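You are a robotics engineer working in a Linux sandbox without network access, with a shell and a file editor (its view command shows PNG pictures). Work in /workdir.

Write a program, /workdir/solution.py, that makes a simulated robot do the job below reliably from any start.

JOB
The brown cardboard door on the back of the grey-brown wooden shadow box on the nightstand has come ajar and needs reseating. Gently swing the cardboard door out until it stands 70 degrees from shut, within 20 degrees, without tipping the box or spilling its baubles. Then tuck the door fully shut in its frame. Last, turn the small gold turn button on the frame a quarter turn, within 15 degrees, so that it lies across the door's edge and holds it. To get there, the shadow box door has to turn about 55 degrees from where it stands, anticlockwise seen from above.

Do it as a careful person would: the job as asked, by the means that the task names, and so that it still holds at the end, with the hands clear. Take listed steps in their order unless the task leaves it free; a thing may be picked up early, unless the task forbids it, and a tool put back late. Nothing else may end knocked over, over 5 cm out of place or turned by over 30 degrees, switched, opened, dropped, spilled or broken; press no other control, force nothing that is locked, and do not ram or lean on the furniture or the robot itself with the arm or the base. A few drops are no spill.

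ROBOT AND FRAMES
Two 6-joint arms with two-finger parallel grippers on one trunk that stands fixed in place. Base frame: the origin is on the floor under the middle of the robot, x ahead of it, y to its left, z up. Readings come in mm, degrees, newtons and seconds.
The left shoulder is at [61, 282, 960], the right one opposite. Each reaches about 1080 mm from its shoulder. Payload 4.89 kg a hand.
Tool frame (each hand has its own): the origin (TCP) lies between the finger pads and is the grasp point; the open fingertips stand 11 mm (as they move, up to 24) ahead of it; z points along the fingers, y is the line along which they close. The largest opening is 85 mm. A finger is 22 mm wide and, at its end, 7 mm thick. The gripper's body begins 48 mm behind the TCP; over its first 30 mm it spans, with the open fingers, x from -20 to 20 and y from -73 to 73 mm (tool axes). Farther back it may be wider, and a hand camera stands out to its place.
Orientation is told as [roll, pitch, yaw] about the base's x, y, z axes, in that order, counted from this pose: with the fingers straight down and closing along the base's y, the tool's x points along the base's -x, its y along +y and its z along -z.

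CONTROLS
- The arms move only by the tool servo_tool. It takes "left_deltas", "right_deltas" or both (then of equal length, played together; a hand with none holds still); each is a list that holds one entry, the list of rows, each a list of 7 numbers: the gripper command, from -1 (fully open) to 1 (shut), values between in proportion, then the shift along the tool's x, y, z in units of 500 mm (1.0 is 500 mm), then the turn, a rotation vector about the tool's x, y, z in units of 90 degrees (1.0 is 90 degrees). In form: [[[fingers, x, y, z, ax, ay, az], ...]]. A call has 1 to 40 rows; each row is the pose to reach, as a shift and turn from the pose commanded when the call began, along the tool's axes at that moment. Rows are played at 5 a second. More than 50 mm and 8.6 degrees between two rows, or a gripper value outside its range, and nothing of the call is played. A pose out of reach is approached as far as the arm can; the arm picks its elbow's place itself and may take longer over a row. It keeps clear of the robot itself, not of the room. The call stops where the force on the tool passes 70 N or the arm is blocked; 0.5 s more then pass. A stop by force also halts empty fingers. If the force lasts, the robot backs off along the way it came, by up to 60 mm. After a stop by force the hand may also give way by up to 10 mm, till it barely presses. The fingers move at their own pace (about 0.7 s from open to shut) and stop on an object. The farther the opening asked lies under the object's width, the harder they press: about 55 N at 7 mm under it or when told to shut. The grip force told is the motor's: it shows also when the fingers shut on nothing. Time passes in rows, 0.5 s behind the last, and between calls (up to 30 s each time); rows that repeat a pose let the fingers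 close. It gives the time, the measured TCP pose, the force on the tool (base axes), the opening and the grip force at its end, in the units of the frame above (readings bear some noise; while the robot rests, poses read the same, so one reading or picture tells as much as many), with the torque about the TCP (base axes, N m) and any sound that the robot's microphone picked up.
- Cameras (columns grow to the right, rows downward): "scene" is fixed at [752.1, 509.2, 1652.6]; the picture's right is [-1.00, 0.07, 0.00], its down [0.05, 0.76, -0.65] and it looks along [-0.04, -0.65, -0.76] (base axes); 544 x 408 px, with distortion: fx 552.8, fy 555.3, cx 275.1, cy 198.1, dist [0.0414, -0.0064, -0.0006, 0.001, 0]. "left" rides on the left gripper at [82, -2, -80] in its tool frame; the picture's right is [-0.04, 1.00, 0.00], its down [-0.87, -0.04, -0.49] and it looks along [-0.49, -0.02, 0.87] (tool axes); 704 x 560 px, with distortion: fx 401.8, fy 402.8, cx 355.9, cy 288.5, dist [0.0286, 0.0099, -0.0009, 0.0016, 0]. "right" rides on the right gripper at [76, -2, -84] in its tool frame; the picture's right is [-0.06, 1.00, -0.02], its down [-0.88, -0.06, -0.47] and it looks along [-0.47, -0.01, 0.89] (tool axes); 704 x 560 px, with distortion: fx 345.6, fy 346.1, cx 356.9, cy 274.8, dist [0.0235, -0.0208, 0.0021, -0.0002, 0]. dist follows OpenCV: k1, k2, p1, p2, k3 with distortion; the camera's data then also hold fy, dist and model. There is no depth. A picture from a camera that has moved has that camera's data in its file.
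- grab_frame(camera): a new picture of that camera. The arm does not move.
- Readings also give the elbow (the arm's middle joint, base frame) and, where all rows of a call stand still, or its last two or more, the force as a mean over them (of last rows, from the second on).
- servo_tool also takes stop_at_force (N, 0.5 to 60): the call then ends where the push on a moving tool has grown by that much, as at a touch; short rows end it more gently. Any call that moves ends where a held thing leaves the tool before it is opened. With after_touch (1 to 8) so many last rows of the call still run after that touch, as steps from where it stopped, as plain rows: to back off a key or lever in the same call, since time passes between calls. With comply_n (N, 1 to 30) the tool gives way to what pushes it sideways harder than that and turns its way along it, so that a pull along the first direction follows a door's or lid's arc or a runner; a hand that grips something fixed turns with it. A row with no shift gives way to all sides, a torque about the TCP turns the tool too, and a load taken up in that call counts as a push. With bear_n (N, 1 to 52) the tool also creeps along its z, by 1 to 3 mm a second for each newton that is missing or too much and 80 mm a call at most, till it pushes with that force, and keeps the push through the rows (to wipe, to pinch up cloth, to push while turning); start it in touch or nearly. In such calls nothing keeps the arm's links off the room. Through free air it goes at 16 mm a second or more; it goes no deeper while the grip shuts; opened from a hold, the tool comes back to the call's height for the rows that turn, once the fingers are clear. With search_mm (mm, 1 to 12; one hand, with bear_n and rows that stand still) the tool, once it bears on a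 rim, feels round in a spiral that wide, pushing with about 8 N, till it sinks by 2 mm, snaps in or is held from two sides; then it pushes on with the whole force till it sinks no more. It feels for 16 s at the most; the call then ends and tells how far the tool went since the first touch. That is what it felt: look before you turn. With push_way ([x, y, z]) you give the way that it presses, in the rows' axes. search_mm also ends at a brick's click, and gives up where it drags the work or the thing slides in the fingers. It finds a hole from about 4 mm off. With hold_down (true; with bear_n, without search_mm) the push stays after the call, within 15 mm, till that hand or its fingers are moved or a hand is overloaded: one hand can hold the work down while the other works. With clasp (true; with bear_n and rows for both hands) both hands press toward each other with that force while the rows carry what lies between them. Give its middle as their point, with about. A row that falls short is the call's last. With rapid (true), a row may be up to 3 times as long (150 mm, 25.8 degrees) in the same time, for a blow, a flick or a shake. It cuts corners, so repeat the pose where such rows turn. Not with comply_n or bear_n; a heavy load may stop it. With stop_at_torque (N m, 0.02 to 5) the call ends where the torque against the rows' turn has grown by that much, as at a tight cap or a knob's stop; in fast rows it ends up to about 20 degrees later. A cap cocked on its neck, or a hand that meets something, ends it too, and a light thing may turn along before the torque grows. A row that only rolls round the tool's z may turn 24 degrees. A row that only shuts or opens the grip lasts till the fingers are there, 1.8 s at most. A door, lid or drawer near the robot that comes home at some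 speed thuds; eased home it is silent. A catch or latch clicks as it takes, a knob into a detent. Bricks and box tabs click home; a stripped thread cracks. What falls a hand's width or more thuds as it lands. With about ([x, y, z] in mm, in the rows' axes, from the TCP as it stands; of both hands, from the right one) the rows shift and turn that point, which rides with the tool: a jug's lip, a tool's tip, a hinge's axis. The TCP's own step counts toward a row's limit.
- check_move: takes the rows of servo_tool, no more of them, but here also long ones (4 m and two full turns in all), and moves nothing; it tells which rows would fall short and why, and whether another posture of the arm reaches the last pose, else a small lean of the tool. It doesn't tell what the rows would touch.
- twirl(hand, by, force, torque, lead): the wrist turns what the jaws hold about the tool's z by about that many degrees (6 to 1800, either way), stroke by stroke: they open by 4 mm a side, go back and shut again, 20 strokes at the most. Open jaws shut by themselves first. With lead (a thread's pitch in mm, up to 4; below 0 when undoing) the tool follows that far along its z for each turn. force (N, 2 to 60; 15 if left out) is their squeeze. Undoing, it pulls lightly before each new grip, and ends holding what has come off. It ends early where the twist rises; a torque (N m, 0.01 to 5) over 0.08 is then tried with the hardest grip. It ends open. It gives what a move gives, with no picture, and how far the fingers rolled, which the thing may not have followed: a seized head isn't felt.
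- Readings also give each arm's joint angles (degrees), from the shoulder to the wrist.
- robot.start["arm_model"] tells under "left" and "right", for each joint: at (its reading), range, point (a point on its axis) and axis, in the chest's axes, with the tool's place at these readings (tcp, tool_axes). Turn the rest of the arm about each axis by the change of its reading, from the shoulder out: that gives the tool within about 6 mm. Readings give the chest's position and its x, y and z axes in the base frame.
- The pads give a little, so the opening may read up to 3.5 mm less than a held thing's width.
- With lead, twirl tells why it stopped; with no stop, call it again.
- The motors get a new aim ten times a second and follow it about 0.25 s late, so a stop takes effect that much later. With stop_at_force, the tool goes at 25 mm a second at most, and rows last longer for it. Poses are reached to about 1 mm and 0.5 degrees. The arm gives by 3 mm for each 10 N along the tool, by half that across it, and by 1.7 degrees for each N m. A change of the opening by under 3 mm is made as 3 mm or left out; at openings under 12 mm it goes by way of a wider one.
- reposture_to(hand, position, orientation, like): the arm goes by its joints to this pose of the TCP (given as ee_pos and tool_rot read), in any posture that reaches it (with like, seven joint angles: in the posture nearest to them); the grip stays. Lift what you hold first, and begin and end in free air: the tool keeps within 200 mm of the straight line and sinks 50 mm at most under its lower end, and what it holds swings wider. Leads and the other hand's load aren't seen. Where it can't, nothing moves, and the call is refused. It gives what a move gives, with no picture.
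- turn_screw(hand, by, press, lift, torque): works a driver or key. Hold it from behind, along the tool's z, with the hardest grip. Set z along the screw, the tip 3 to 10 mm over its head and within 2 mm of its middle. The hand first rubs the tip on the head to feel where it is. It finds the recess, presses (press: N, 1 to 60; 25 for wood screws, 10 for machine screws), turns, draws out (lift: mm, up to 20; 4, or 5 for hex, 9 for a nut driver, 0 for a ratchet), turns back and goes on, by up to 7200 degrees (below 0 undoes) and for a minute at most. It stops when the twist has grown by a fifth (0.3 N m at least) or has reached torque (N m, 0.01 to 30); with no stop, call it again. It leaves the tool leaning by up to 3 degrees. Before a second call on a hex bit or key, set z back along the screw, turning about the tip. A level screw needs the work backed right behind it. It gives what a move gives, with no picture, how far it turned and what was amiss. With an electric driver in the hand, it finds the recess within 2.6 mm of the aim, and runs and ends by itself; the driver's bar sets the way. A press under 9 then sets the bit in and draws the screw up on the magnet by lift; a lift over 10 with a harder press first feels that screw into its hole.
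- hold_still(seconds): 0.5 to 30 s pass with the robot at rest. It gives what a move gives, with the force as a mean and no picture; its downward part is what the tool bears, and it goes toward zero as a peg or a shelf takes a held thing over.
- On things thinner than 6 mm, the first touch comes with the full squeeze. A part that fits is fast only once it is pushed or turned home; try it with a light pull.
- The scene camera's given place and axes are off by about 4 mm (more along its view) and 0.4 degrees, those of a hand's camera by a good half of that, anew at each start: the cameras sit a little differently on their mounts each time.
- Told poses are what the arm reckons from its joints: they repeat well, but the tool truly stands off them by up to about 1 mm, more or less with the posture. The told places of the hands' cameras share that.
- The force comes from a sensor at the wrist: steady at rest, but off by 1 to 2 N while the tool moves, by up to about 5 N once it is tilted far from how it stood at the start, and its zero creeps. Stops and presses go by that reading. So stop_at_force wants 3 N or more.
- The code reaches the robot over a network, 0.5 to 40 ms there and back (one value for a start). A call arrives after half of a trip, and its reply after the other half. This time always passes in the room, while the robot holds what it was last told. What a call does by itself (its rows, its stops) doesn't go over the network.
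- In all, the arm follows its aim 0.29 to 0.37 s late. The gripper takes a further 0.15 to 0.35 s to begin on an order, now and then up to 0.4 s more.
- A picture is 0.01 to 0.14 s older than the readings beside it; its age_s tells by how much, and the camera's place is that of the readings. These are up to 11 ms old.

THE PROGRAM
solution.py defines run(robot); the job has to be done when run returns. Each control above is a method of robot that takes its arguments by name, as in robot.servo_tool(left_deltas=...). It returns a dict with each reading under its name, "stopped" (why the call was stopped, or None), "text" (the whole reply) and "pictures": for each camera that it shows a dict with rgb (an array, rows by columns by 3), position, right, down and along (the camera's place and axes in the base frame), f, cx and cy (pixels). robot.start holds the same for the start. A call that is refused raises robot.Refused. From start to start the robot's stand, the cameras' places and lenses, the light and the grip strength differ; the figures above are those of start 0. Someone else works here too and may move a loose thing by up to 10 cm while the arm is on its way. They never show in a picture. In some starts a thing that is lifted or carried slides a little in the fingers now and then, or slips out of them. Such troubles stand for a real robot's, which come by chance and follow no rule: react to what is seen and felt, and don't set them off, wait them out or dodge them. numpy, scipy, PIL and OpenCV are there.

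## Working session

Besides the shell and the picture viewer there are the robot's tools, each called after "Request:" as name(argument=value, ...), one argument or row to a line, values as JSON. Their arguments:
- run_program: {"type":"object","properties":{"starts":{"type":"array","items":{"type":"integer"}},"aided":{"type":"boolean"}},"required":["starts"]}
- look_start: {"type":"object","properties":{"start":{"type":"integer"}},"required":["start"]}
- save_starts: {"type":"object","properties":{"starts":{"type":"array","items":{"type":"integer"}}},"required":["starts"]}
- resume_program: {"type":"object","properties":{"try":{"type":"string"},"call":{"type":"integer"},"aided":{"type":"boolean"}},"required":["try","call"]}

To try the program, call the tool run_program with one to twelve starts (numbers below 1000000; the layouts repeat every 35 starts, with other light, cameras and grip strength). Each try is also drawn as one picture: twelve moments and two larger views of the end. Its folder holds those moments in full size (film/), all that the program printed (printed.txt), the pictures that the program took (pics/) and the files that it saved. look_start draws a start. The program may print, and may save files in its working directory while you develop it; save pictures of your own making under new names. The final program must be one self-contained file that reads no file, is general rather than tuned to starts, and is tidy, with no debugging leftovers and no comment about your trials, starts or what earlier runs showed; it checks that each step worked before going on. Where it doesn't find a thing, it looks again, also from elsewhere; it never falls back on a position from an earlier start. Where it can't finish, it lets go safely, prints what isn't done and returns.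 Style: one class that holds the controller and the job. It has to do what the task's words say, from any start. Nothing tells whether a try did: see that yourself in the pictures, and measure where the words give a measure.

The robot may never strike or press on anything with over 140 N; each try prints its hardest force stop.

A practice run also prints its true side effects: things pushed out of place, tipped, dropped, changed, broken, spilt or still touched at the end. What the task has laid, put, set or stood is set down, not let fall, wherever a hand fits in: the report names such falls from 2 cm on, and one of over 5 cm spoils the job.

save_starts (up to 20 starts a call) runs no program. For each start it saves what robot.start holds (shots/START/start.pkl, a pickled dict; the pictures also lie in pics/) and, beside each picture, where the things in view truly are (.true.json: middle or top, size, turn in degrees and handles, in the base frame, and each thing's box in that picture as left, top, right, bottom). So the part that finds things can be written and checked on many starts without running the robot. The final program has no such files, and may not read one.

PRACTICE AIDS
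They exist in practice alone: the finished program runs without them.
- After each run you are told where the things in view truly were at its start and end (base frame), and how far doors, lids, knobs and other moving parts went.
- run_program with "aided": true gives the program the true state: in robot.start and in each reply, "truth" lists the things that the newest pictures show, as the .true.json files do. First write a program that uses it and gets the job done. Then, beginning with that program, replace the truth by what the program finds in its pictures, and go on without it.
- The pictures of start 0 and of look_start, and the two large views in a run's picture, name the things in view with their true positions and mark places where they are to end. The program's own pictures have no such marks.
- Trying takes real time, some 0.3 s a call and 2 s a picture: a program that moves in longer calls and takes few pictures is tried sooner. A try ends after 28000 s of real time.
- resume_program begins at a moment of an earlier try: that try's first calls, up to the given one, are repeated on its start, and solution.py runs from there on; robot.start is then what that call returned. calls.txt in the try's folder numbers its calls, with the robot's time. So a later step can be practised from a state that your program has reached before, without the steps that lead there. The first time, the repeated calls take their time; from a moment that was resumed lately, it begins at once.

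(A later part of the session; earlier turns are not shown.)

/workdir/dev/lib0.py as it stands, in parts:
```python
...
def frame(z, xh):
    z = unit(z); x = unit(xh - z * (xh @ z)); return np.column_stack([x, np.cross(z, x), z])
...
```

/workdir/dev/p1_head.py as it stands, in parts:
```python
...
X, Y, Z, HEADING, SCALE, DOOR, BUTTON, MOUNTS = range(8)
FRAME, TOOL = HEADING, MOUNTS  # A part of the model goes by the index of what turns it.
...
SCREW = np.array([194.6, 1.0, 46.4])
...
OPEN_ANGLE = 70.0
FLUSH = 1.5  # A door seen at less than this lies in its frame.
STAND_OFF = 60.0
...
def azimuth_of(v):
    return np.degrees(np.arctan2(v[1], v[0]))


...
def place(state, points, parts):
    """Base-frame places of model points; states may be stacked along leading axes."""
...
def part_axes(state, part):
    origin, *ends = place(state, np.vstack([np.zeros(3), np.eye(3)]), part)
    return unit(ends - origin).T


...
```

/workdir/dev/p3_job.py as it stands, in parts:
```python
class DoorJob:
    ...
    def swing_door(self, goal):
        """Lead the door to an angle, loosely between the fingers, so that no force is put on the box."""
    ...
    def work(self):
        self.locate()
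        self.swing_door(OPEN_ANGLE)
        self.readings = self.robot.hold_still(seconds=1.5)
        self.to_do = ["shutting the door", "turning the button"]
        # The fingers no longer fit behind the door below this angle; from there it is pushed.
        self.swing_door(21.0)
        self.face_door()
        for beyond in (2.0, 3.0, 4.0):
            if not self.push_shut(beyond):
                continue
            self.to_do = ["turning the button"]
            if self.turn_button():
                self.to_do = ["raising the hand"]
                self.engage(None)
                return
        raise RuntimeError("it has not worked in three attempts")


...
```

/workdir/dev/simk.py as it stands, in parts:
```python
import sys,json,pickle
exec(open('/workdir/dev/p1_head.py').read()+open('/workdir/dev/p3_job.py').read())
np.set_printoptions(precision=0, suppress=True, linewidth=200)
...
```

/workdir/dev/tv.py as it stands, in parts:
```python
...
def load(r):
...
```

Request:
run_program(
  starts=[105,106,108,109,110,111,112,113,114,115,117,119],
  aided=true,
)

```text
start 105: the program ran to its end; ended at 168 s after 61 calls; force stops 0; side effects: none; picture: runs/013_start105/film.png
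truly, at the start (base frame, mm): shadow box door middle [858.0, -28.0, 875.0], turned to 15.0 degrees (shut 0.0, open 120.0); shadow box turn button middle [896.0, 71.0, 932.0], turned to 90.0 degrees (shut 0.0, open 90.0); gift bow middle [912.0, -37.0, 1047.0], turned 78.0 degrees
truly, at the end (base frame, mm): shadow box door middle [883.0, -30.0, 875.0], turned to 0.0 degrees (shut 0.0, open 120.0); shadow box turn button middle [896.0, 61.0, 922.0], turned to 2.2 degrees (shut 0.0, open 90.0)
truly, parts that move: shadow box door turns from 0 (shut) to 120 (open) degrees: 15 at the start, 0 to 69.9 on the way, 0 at the end; shadow box turn button turns from 0 (shut) to 90 (open) degrees: 90 at the start, 2.2 to 90 on the way, 2.2 at the end; top nightstand drawer slides from 0 (shut) to 298 (open) mm: 0 at the start, 0 to 0 on the way, 0 at the end; middle nightstand drawer slides from 0 (shut) to 298 (open) mm: 0 at the start, 0 to 0 on the way, 0 at the end
2.1:140 1.8:84 1.6:90 1.8:88 1.5:98 1.4:98 1.0:46 1.9:79 1.2:36 1.2:49 1.0:41 cpu 43
The door was swung out and is shut, and the button lies across its edge.

start 106: the program ran to its end; ended at 167 s after 61 calls; force stops 0; side effects: none; picture: runs/013_start106/film.png
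truly, at the start (base frame, mm): shadow box door middle [780.0, 98.0, 823.0], turned to 15.0 degrees (shut 0.0, open 120.0); shadow box turn button middle [862.0, 151.0, 876.0], turned to 90.0 degrees (shut 0.0, open 90.0); gift bow middle [815.0, 62.0, 982.0], turned 42.0 degrees; bauble middle [783.0, 30.0, 814.0], turned -160.0 degrees; bauble middle [812.0, 57.0, 818.0], turned 140.0 degrees; shadow box middle [816.0, 62.0, 823.0], turned 42.0 degrees; bauble middle [800.0, 46.0, 782.0], turned -131.0 degrees; bauble middle [832.0, 76.0, 784.0], turned -137.0 degrees; bauble middle [816.0, 61.0, 746.0], turned -164.0 degrees
truly, at the end (base frame, mm): shadow box door middle [797.0, 82.0, 823.0], turned to 0.0 degrees (shut 0.0, open 120.0); shadow box turn button middle [856.0, 143.0, 866.0], turned to 2.4 degrees (shut 0.0, open 90.0); gift bow middle [815.0, 60.0, 982.0], turned 42.0 degrees
truly, parts that move: shadow box door turns from 0 (shut) to 120 (open) degrees: 15 at the start, 0 to 69.6 on the way, 0 at the end; shadow box turn button turns from 0 (shut) to 90 (open) degrees: 90 at the start, 2.4 to 90 on the way, 2.4 at the end; top nightstand drawer slides from 0 (shut) to 277 (open) mm: 0 at the start, 0 to 0 on the way, 0 at the end
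2.6:140 1.5:61 1.3:56 1.3:63 1.1:58 1.6:49 1.7:49 1.3:63 1.3:49 1.3:38 1.6:50 cpu 42
The door was swung out and is shut, and the button lies across its edge.

start 108: the program ran to its end; ended at 171 s after 61 calls; force stops 0; side effects: none; picture: runs/013_start108/film.png
truly, at the start (base frame, mm): shadow box door middle [550.0, 442.0, 809.0], turned to 15.0 degrees (shut 0.0, open 120.0); shadow box turn button middle [464.0, 486.0, 860.0], turned to 90.0 degrees (shut 0.0, open 90.0); gift bow middle [563.0, 490.0, 964.0], turned 163.0 degrees; shadow box middle [562.0, 491.0, 809.0], turned 163.0 degrees; black jar candle middle [521.0, 699.0, 728.0], turned -42.0 degrees; striped jar candle middle [626.0, 694.0, 744.0], turned -64.0 degrees; glass vase middle [563.0, 831.0, 829.0], turned -56.0 degrees; wood slice middle [578.0, 745.0, 676.0], turned -56.0 degrees; glass candle lid middle [707.0, 552.0, 676.0], turned -30.0 degrees
truly, at the end (base frame, mm): shadow box door middle [553.0, 465.0, 809.0], turned to 0.0 degrees (shut 0.0, open 120.0); shadow box turn button middle [473.0, 485.0, 851.0], turned to 2.3 degrees (shut 0.0, open 90.0); gift bow middle [563.0, 492.0, 964.0], turned 162.0 degrees; pine cone middle [576.0, 836.0, 838.0], turned -51.0 degrees; shadow box middle [562.0, 492.0, 809.0], turned 162.0 degrees; bauble middle [568.0, 491.0, 804.0], turned -102.0 degrees; bauble middle [499.0, 513.0, 766.0], turned 111.0 degrees
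truly, parts that move: shadow box door turns from 0 (shut) to 120 (open) degrees: 15 at the start, 0 to 70.3 on the way, 0 at the end; shadow box turn button turns from 0 (shut) to 90 (open) degrees: 90 at the start, 2.3 to 90 on the way, 2.3 at the end
1.8:186 1.5:98 1.6:87 1.7:84 1.4:99 1.1:79 1.0:50 1.8:85 1.4:45 1.5:52 1.2:46 cpu 45
The door was swung out and is shut, and the button lies across its edge.

start 109: the program ran to its end; ended at 171 s after 61 calls; force stops 0; side effects: none; picture: runs/013_start109/film.png
truly, at the start (base frame, mm): shadow box door middle [732.0, -5.0, 885.0], turned to 15.0 degrees (shut 0.0, open 120.0); shadow box turn button middle [781.0, 89.0, 941.0], turned to 90.0 degrees (shut 0.0, open 90.0); gift bow middle [785.0, -20.0, 1057.0], turned 72.0 degrees; bauble middle [770.0, -67.0, 875.0], turned -131.0 degrees; bauble middle [784.0, -26.0, 879.0], turned 169.0 degrees; shadow box middle [785.0, -20.0, 885.0], turned 72.0 degrees; bauble middle [793.0, 2.0, 843.0], turned -108.0 degrees; bauble middle [785.0, -21.0, 802.0], turned -135.0 degrees; bauble middle [808.0, 50.0, 837.0], turned 21.0 degrees; bauble middle [800.0, 25.0, 802.0], turned 57.0 degrees; bauble middle [793.0, 2.0, 763.0], turned -23.0 degrees; bauble middle [808.0, 48.0, 764.0], turned -106.0 degrees
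truly, at the end (base frame, mm): shadow box door middle [757.0, -10.0, 885.0], turned to 0.0 degrees (shut 0.0, open 120.0); shadow box turn button middle [780.0, 78.0, 931.0], turned to 2.3 degrees (shut 0.0, open 90.0); gift bow middle [786.0, -21.0, 1057.0], turned 71.0 degrees
truly, parts that move: shadow box door turns from 0 (shut) to 120 (open) degrees: 15 at the start, 0 to 69.6 on the way, 0 at the end; shadow box turn button turns from 0 (shut) to 90 (open) degrees: 90 at the start, 2.3 to 90 on the way, 2.3 at the end; top nightstand drawer slides from 0 (shut) to 299 (open) mm: 0 at the start, 0 to 0 on the way, 0 at the end
2.6:209 2.2:76 2.6:73 2.5:78 2.3:83 1.5:84! 0.8:56 1.6:75 3.3:45 3.1:54 3.7:45 cpu 44
The door was swung out and is shut, and the button lies across its edge.

start 110: the program ran to its end; ended at 166 s after 61 calls; force stops 0; side effects: none; picture: runs/013_start110/film.png
truly, at the start (base frame, mm): shadow box door middle [750.0, -14.0, 799.0], turned to 15.0 degrees (shut 0.0, open 120.0); shadow box turn button middle [786.0, 74.0, 851.0], turned to 90.0 degrees (shut 0.0, open 90.0); gift bow middle [799.0, -23.0, 953.0], turned 77.0 degrees; shadow box middle [799.0, -23.0, 799.0], turned 77.0 degrees; bauble middle [804.0, -3.0, 762.0], turned -102.0 degrees; bauble middle [814.0, 41.0, 757.0], turned 27.0 degrees; bauble middle [809.0, 18.0, 725.0], turned 63.0 degrees; bauble middle [804.0, -3.0, 691.0], turned -18.0 degrees
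truly, at the end (base frame, mm): shadow box door middle [773.0, -16.0, 799.0], turned to 0.0 degrees (shut 0.0, open 120.0); shadow box turn button middle [786.0, 65.0, 842.0], turned to 2.5 degrees (shut 0.0, open 90.0); gift bow middle [800.0, -24.0, 953.0], turned 77.0 degrees
truly, parts that move: shadow box door turns from 0 (shut) to 120 (open) degrees: 15 at the start, 0 to 70.1 on the way, 0 at the end; shadow box turn button turns from 0 (shut) to 90 (open) degrees: 90 at the start, 2.5 to 90 on the way, 2.5 at the end; top nightstand drawer slides from 0 (shut) to 269 (open) mm: 0 at the start, 0 to 0 on the way, 0 at the end; middle nightstand drawer slides from 0 (shut) to 269 (open) mm: 0 at the start, 0 to 0 on the way, 0 at the end
0.9:199 1.4:100 1.3:104 1.3:103 1.4:108 1.4:106 1.4:60 2.4:80 3.8:37 3.9:48 4.3:37 cpu 43
The door was swung out and is shut, and the button lies across its edge.

start 111: the program ran to its end; ended at 169 s after 61 calls; force stops 0; side effects: none; picture: runs/013_start111/film.png
truly, at the start (base frame, mm): shadow box door middle [597.0, 105.0, 913.0], turned to 15.0 degrees (shut 0.0, open 120.0); shadow box turn button middle [518.0, 179.0, 972.0], turned to 90.0 degrees (shut 0.0, open 90.0); pine cone middle [480.0, 490.0, 982.0], turned -13.0 degrees; pine cone middle [513.0, 505.0, 932.0], turned -7.0 degrees; gift bow middle [627.0, 153.0, 1089.0], turned 147.0 degrees; glass vase middle [508.0, 492.0, 921.0], turned -12.0 degrees; bauble middle [669.0, 127.0, 904.0], turned -56.0 degrees; bauble middle [632.0, 151.0, 908.0], turned -116.0 degrees; shadow box middle [626.0, 154.0, 913.0], turned 147.0 degrees; black jar candle middle [582.0, 362.0, 823.0], turned 2.0 degrees; bauble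 middle [690.0, 114.0, 867.0], turned -107.0 degrees; bauble middle [647.0, 141.0, 868.0], turned -27.0 degrees; bauble middle [607.0, 167.0, 871.0], turned -33.0 degrees; striped jar candle middle [671.0, 432.0, 840.0], turned -20.0 degrees; bauble middle [668.0, 128.0, 829.0], turned -118.0 degrees; wood slice middle [590.0, 437.0, 763.0], turned -12.0 degrees
truly, at the end (base frame, mm): shadow box door middle [609.0, 128.0, 913.0], turned to 0.0 degrees (shut 0.0, open 120.0); shadow box turn button middle [527.0, 175.0, 962.0], turned to 2.5 degrees (shut 0.0, open 90.0); gift bow middle [628.0, 154.0, 1089.0], turned 146.0 degrees; glass vase middle [508.0, 492.0, 921.0], turned -12.0 degrees; shadow box middle [627.0, 154.0, 913.0], turned 146.0 degrees; bauble middle [565.0, 197.0, 865.0], turned 96.0 degrees; bauble middle [632.0, 152.0, 908.0], turned -117.0 degrees; black jar candle middle [582.0, 362.0, 823.0], turned 2.0 degrees; striped jar candle middle [671.0, 432.0, 840.0], turned -20.0 degrees; bauble middle [607.0, 169.0, 871.0], turned -33.0 degrees; bauble middle [669.0, 127.0, 903.0], turned -56.0 degrees
truly, parts that move: shadow box door turns from 0 (shut) to 120 (open) degrees: 15 at the start, 0 to 69.7 on the way, 0 at the end; shadow box turn button turns from 0 (shut) to 90 (open) degrees: 90 at the start, 2.5 to 90 on the way, 2.5 at the end
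1.8:174 1.4:98 1.7:107 1.8:108 1.8:109 1.6:105 1.6:64 1.3:100 1.3:52 1.3:50 1.6:54 cpu 45
The door was swung out and is shut, and the button lies across its edge.

start 112: the program ran to its end; ended at 170 s after 61 calls; force stops 0; side effects: none; picture: runs/013_start112/film.png
truly, at the start (base frame, mm): shadow box door middle [805.0, -105.0, 906.0], turned to 15.0 degrees (shut 0.0, open 120.0); shadow box turn button middle [869.0, -15.0, 965.0], turned to 90.0 degrees (shut 0.0, open 90.0); gift bow middle [858.0, -128.0, 1084.0], turned 64.0 degrees; bauble middle [836.0, -174.0, 896.0], turned -139.0 degrees; bauble middle [826.0, -196.0, 858.0], turned 170.0 degrees; bauble middle [856.0, -134.0, 900.0], turned 161.0 degrees; shadow box middle [858.0, -127.0, 906.0], turned 64.0 degrees; bauble middle [848.0, -150.0, 859.0], turned -110.0 degrees
truly, at the end (base frame, mm): shadow box door middle [830.0, -113.0, 906.0], turned to 0.0 degrees (shut 0.0, open 120.0); shadow box turn button middle [866.0, -25.0, 954.0], turned to 2.2 degrees (shut 0.0, open 90.0)
truly, parts that move: shadow box door turns from 0 (shut) to 120 (open) degrees: 15 at the start, 0 to 69.9 on the way, 0 at the end; shadow box turn button turns from 0 (shut) to 90 (open) degrees: 90 at the start, 2.2 to 90 on the way, 2.2 at the end
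1.7:170 1.8:70 1.8:86 1.9:84 1.9:79 2.4:62 2.3:46 2.5:56 4.3:28 4.4:33 3.6:29 cpu 44
The door was swung out and is shut, and the button lies across its edge.

start 113: the program ran to its end; ended at 167 s after 61 calls; force stops 0; side effects: none; picture: runs/013_start113/film.png
truly, at the start (base frame, mm): shadow box door middle [672.0, -40.0, 834.0], turned to 15.0 degrees (shut 0.0, open 120.0); shadow box turn button middle [700.0, 55.0, 887.0], turned to 90.0 degrees (shut 0.0, open 90.0); gift bow middle [723.0, -44.0, 995.0], turned 83.0 degrees; glass vase middle [856.0, 310.0, 843.0], turned -62.0 degrees; shadow box middle [723.0, -43.0, 834.0], turned 83.0 degrees; bauble middle [716.0, -111.0, 792.0], turned -171.0 degrees; black jar candle middle [799.0, 180.0, 753.0], turned -48.0 degrees; bauble middle [716.0, -109.0, 722.0], turned 15.0 degrees; bauble middle [729.0, 0.0, 757.0], turned 68.0 degrees; wood slice middle [862.0, 221.0, 699.0], turned -62.0 degrees; striped jar candle middle [906.0, 164.0, 769.0], turned -70.0 degrees; bauble middle [726.0, -23.0, 722.0], turned -12.0 degrees
truly, at the end (base frame, mm): shadow box door middle [695.0, -39.0, 834.0], turned to 0.0 degrees (shut 0.0, open 120.0); shadow box turn button middle [700.0, 46.0, 878.0], turned to 2.2 degrees (shut 0.0, open 90.0); gift bow middle [724.0, -44.0, 995.0], turned 83.0 degrees
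truly, parts that move: shadow box door turns from 0 (shut) to 120 (open) degrees: 15 at the start, 0 to 69.7 on the way, 0 at the end; shadow box turn button turns from 0 (shut) to 90 (open) degrees: 90 at the start, 2.2 to 90 on the way, 2.2 at the end; top nightstand drawer slides from 0 (shut) to 281 (open) mm: 0 at the start, 0 to 0 on the way, 0 at the end; middle nightstand drawer slides from 0 (shut) to 281 (open) mm: 0 at the start, 0 to 0 on the way, 0 at the end
1.0:186 1.0:102 0.7:99 0.8:97 1.0:112 0.9:115 0.9:65 1.1:92 4.3:51 4.5:60 4.9:51 cpu 44
The door was swung out and is shut, and the button lies across its edge.

start 114: the program ran to its end; ended at 175 s after 64 calls; force stops 0; side effects: none; picture: runs/013_start114/film.png
truly, at the start (base frame, mm): shadow box door middle [752.0, -75.0, 883.0], turned to 15.0 degrees (shut 0.0, open 120.0); shadow box turn button middle [824.0, 5.0, 940.0], turned to 90.0 degrees (shut 0.0, open 90.0); gift bow middle [800.0, -103.0, 1056.0], turned 58.0 degrees; bauble middle [774.0, -145.0, 873.0], turned -145.0 degrees; bauble middle [798.0, -108.0, 878.0], turned 155.0 degrees; shadow box middle [800.0, -102.0, 883.0], turned 58.0 degrees; bauble middle [788.0, -123.0, 838.0], turned -116.0 degrees; black jar candle middle [896.0, 143.0, 795.0], turned -84.0 degrees; bauble middle [814.0, -83.0, 841.0], turned -122.0 degrees; bauble middle [800.0, -104.0, 800.0], turned -149.0 degrees
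truly, at the end (base frame, mm): shadow box door middle [775.0, -85.0, 883.0], turned to 0.0 degrees (shut 0.0, open 120.0); shadow box turn button middle [819.0, -5.0, 930.0], turned to 2.5 degrees (shut 0.0, open 90.0)
truly, parts that move: shadow box door turns from 0 (shut) to 120 (open) degrees: 15 at the start, 0 to 70 on the way, 0 at the end; shadow box turn button turns from 0 (shut) to 90 (open) degrees: 90 at the start, 2.5 to 90 on the way, 2.5 at the end; top nightstand drawer slides from 0 (shut) to 301 (open) mm: 0 at the start, 0 to 0 on the way, 0 at the end
0.8:212 1.2:84 0.7:88 0.7:84 1.2:90 1.2:68 1.2:47 2.2:60 1.7:43 1.7:43 1.6:45 1.3:45 cpu 46
The door was swung out and is shut, and the button lies across its edge.

start 115: the program ran to its end; ended at 168 s after 61 calls; force stops 0; side effects: none; picture: runs/013_start115/film.png
truly, at the start (base frame, mm): shadow box door middle [724.0, -17.0, 888.0], turned to 15.0 degrees (shut 0.0, open 120.0); shadow box turn button middle [733.0, 91.0, 946.0], turned to 90.0 degrees (shut 0.0, open 90.0); gift bow middle [780.0, -11.0, 1063.0], turned 95.0 degrees; bauble middle [785.0, -60.0, 878.0], turned -108.0 degrees; bauble middle [787.0, -84.0, 841.0], turned -159.0 degrees; bauble middle [781.0, -16.0, 883.0], turned -168.0 degrees; shadow box middle [780.0, -10.0, 888.0], turned 95.0 degrees; bauble middle [783.0, -34.0, 842.0], turned -79.0 degrees; bauble middle [774.0, 65.0, 839.0], turned 44.0 degrees; bauble middle [779.0, 14.0, 845.0], turned -85.0 degrees; black jar candle middle [856.0, 217.0, 797.0], turned -78.0 degrees; bauble middle [781.0, -11.0, 803.0], turned -112.0 degrees; bauble middle [787.0, -83.0, 764.0], turned 27.0 degrees; bauble middle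 [777.0, 38.0, 803.0], turned 80.0 degrees
truly, at the end (base frame, mm): shadow box door middle [749.0, -12.0, 888.0], turned to 0.0 degrees (shut 0.0, open 120.0); shadow box turn button middle [736.0, 80.0, 935.0], turned to 2.3 degrees (shut 0.0, open 90.0); gift bow middle [781.0, -11.0, 1063.0], turned 94.0 degrees
truly, parts that move: shadow box door turns from 0 (shut) to 120 (open) degrees: 15 at the start, 0 to 69.6 on the way, 0 at the end; shadow box turn button turns from 0 (shut) to 90 (open) degrees: 90 at the start, 2.3 to 90 on the way, 2.3 at the end; top nightstand drawer slides from 0 (shut) to 304 (open) mm: 0 at the start, 0 to 0 on the way, 0 at the end
1.7:181 1.1:106 1.3:96 1.3:98 1.3:110 0.8:62 0.8:55 1.1:66 0.9:44 1.0:45 1.2:45 cpu 43
The door was swung out and is shut, and the button lies across its edge.

start 117: the program ran to its end; ended at 166 s after 61 calls; force stops 0; side effects: none; picture: runs/013_start117/film.png
truly, at the start (base frame, mm): shadow box door middle [881.0, -53.0, 900.0], turned to 15.0 degrees (shut 0.0, open 120.0); shadow box turn button middle [957.0, 23.0, 958.0], turned to 90.0 degrees (shut 0.0, open 90.0); gift bow middle [928.0, -84.0, 1073.0], turned 55.0 degrees; bauble middle [900.0, -125.0, 890.0], turned -148.0 degrees; bauble middle [926.0, -89.0, 895.0], turned 152.0 degrees; shadow box middle [928.0, -83.0, 900.0], turned 55.0 degrees; bauble middle [915.0, -104.0, 855.0], turned -119.0 degrees; bauble middle [943.0, -65.0, 858.0], turned -125.0 degrees
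truly, at the end (base frame, mm): shadow box door middle [903.0, -65.0, 900.0], turned to 0.0 degrees (shut 0.0, open 120.0); shadow box turn button middle [951.0, 15.0, 947.0], turned to 2.4 degrees (shut 0.0, open 90.0)
truly, parts that move: shadow box door turns from 0 (shut) to 120 (open) degrees: 15 at the start, 0 to 70.1 on the way, 0 at the end; shadow box turn button turns from 0 (shut) to 90 (open) degrees: 90 at the start, 2.4 to 90 on the way, 2.4 at the end; top nightstand drawer slides from 0 (shut) to 304 (open) mm: 0 at the start, 0 to 0 on the way, 0 at the end
1.4:193 1.9:89 1.9:95 1.9:100 2.0:92 1.9:66 1.8:54 3.0:68 3.7:44 3.7:43 3.8:45 cpu 42
The door was swung out and is shut, and the button lies across its edge.

start 119: the program ran to its end; ended at 170 s after 61 calls; force stops 0; side effects: none; picture: runs/013_start119/film.png
truly, at the start (base frame, mm): shadow box door middle [730.0, -63.0, 893.0], turned to 15.0 degrees (shut 0.0, open 120.0); shadow box turn button middle [769.0, 37.0, 951.0], turned to 90.0 degrees (shut 0.0, open 90.0); gift bow middle [785.0, -73.0, 1067.0], turned 78.0 degrees; shadow box middle [786.0, -72.0, 893.0], turned 78.0 degrees; bauble middle [772.0, -145.0, 846.0], turned -176.0 degrees; bauble middle [772.0, -144.0, 769.0], turned 11.0 degrees; bauble middle [801.0, -1.0, 769.0], turned -100.0 degrees
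truly, at the end (base frame, mm): shadow box door middle [756.0, -65.0, 893.0], turned to 0.0 degrees (shut 0.0, open 120.0); shadow box turn button middle [769.0, 27.0, 940.0], turned to 2.2 degrees (shut 0.0, open 90.0); gift bow middle [786.0, -73.0, 1067.0], turned 78.0 degrees
truly, parts that move: shadow box door turns from 0 (shut) to 120 (open) degrees: 15 at the start, 0 to 69.7 on the way, 0 at the end; shadow box turn button turns from 0 (shut) to 90 (open) degrees: 90 at the start, 2.2 to 90 on the way, 2.2 at the end; top nightstand drawer slides from 0 (shut) to 304 (open) mm: 0 at the start, 0 to 0 on the way, 0 at the end; middle nightstand drawer slides from 0 (shut) to 304 (open) mm: 0 at the start, 0 to 0 on the way, 0 at the end
1.5:176 1.5:89 1.9:85 1.7:85 1.3:95 1.5:88 1.5:50 1.8:75 1.7:38 1.8:35 1.7:39 cpu 44
The door was swung out and is shut, and the button lies across its edge.
```

```bash
cd /workdir && cat > dev/est.py <<'E'
import sys,pickle,glob,numpy as np
exec(open('/workdir/dev/p1_head.py').read())
np.set_printoptions(precision=1,suppress=True,linewidth=220,floatmode='fixed',sign=' ')
def true_state(T):
    d, b = T['shadow box door'], T['shadow box turn button']
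    v = np.array(b['pivot']) - d['pivot']
    sc=T['shadow box']['size'][2]/316 if 'shadow box' in T else np.hypot(*v[:2]) / 194.7
    return np.r_[d['pivot'], azimuth_of(v) - 0.3, sc, d['now'], b['now'], np.zeros(18)]
for pat in sys.argv[1:]:
  for f in sorted(glob.glob(f'/workdir/runs/{pat}*/data.pkl')):
    D=pickle.load(open(f,'rb')); L=[l for l in D['log'] if 'est' in l]
    out=[]
    for l in L[-4:]:
        e=l['est']
        if l['truth']:
            err=(place(e,SCREW,FRAME)[0]-l['truth']['shadow box turn button']['pivot'])@part_axes(e,FRAME)
            out.append('%s D%4.1f B%5.1f H%4.1f'%(err,e[DOOR],e[BUTTON],e[HEADING]-true_state(l['truth'])[HEADING]))
        else: out.append('D%4.1f B%5.1f'%(e[DOOR],e[BUTTON]))
    print(f.split('/')[-2][4:],' | '.join(out), [m['w'] for m in D['moves'] if 0.3<m['w']<8])
E
python3 dev/est.py 011 013
```

```text
start37 [-0.7 -0.5 -0.0] D-0.1 B 90.1 H 0.1 | [-0.6 -0.2  0.1] D 0.0 B 90.8 H 0.1 | [-0.6 -0.1  0.1] D 0.0 B 90.3 H 0.1 | [-0.5 -0.2  0.1] D 0.0 B  1.0 H-0.1 [2.4, 2.4]
start46 [ 0.1 -0.5 -0.5] D 0.3 B 91.1 H 0.2 | [ 0.1 -0.6 -0.4] D 0.4 B 91.1 H 0.2 | [-0.1 -0.7 -0.4] D 0.5 B 92.5 H 0.2 | [ 0.3 -0.2 -0.4] D 1.0 B  2.2 H 0.1 [2.9, 2.5]
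start48 [ 0.4 -0.4 -0.4] D 0.1 B 90.6 H-0.0 | [ 0.7 -0.4 -0.2] D 0.0 B 91.2 H-0.1 | [ 0.6 -0.4 -0.3] D 0.0 B 90.9 H-0.1 | [ 1.2 -0.2 -0.2] D 0.0 B  2.5 H-0.0 [2.3, 2.3]
start105 [-0.7 -1.0  0.1] D-0.1 B 90.2 H-0.0 | [-0.0 -0.5  0.1] D 0.1 B 90.7 H 0.1 | [ 0.1 -0.5 -0.0] D-0.0 B 90.4 H 0.1 | [ 0.7 -0.4 -0.0] D 0.0 B  1.7 H 0.1 [2.3, 2.3]
start106 [-0.4 -0.1 -0.3] D-0.2 B 88.4 H-0.1 | [-0.4 -0.1 -0.3] D-0.1 B 89.1 H-0.1 | [-0.6  0.1 -0.3] D-0.2 B 92.9 H-0.1 | [ 0.4 -0.3 -0.3] D-0.1 B  0.4 H-0.1 [2.8, 2.4]
start108 [-0.5 -0.5 -0.1] D-0.4 B 90.0 H 0.3 | [-0.4 -0.1  0.0] D-0.0 B 90.9 H 0.3 | [-0.6 -0.2  0.0] D 0.2 B 89.1 H 0.3 | [-0.5 -0.2  0.0] D 0.1 B  1.1 H 0.3 [2.3, 2.3]
start109 [ 0.6 -0.6  0.2] D 0.6 B 89.3 H 0.2 | [ 0.8 -0.4  0.2] D 1.1 B 89.6 H 0.2 | [ 0.7 -0.5  0.2] D 1.1 B 89.8 H 0.1 | [ 0.5 -0.4  0.2] D 1.3 B  0.0 H 0.2 [2.5, 2.5]
start110 [-0.7 -0.6  0.8] D 0.8 B 89.9 H 0.0 | [-0.6 -0.4  0.9] D 1.3 B 90.6 H 0.1 | [-0.5 -0.6  0.9] D 1.4 B 91.0 H 0.0 | [-0.4 -0.2  1.0] D 1.4 B -0.1 H 0.1 [2.3, 2.3]
start111 [-0.1 -0.0  0.4] D-0.0 B 87.2 H-0.2 | [ 0.2 -0.3  0.4] D 0.1 B 87.6 H-0.2 | [ 0.2 -0.1  0.3] D 0.0 B 90.4 H-0.2 | [ 0.6  0.0  0.2] D 0.1 B  1.7 H-0.2 [2.4, 2.4]
start112 [-1.8  0.3 -0.7] D 0.3 B 89.6 H 0.4 | [-1.2  0.2 -0.7] D 1.1 B 87.0 H 0.4 | [-0.9  0.1 -0.7] D 1.2 B 88.8 H 0.4 | [-0.4 -0.9 -0.7] D 1.2 B  0.0 H-0.1 [2.3, 2.3]
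start113 [-0.3 -0.5 -0.7] D-0.1 B 87.9 H 0.0 | [ 0.1 -0.2 -0.7] D 1.5 B 87.0 H 0.2 | [ 0.0 -0.0 -0.7] D 1.5 B 90.6 H 0.2 | [-0.4  0.3 -0.8] D 1.5 B -0.0 H 0.4 [2.5, 2.5]
start114 [ 0.1  0.3 -0.5] D 0.4 B 89.3 H 0.4 | [ 0.0  0.1 -0.5] D 0.4 B 89.5 H 0.4 | [-0.0 -0.0 -0.6] D 0.5 B 89.9 H 0.3 | [-0.5 -0.5 -0.5] D 0.3 B  1.3 H 0.1 [2.4, 2.4]
start115 [ 0.3  0.3  0.0] D 0.2 B 89.7 H 0.0 | [ 0.4  0.5  0.2] D 0.1 B 90.1 H 0.0 | [ 0.4  0.4  0.2] D 0.2 B 90.7 H 0.1 | [ 0.4 -0.1  0.4] D 0.1 B  1.9 H 0.0 [2.5, 2.5]
start117 [ 0.8  0.2  1.7] D 0.7 B 90.7 H 0.1 | [ 0.9  0.2  1.7] D 0.9 B 90.1 H 0.1 | [ 0.9  0.2  1.7] D 0.9 B 89.7 H 0.1 | [ 0.2 -0.3  1.7] D 1.1 B  0.2 H-0.2 [2.5, 2.5]
start119 [-0.2 -0.4 -0.4] D-0.1 B 90.0 H 0.2 | [-0.0  0.0 -0.3] D-0.0 B 90.0 H 0.3 | [-0.0  0.0 -0.3] D 0.0 B 90.5 H 0.3 | [ 0.3 -0.8 -0.3] D-0.0 B  1.2 H 0.1 [2.3, 2.3]
```

```bash
cd /workdir && python3 - <<'E'
p='dev/p1_head.py'; s=open(p).read()
s=s.replace("FLUSH = 1.5  # A door seen at less than this lies in its frame.","AJAR_ANGLE = 21.0  # Down to this angle a finger has ample room between door and frame.\nFLUSH = 2.2  # A door seen at less than this leaves the button no way behind it.")
open(p,'w').write(s)
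p='dev/p3_job.py'; s=open(p).read()
s=s.replace("""        # The fingers no longer fit behind the door below this angle; from there it is pushed.
        self.swing_door(21.0)
""","""        self.swing_door(AJAR_ANGLE)
""")
open(p,'w').write(s)
E
cat dev/p1_head.py dev/p2_sight.py dev/p3_job.py dev/logged.py > solution.py && python3 -c "import solution" && grep -n "AJAR_ANGLE\|^FLUSH" solution.py
```

```text
69:AJAR_ANGLE = 21.0  # Down to this angle a finger has ample room between door and frame.
70:FLUSH = 2.2  # A door seen at less than this leaves the button no way behind it.
849:        self.swing_door(AJAR_ANGLE)
```

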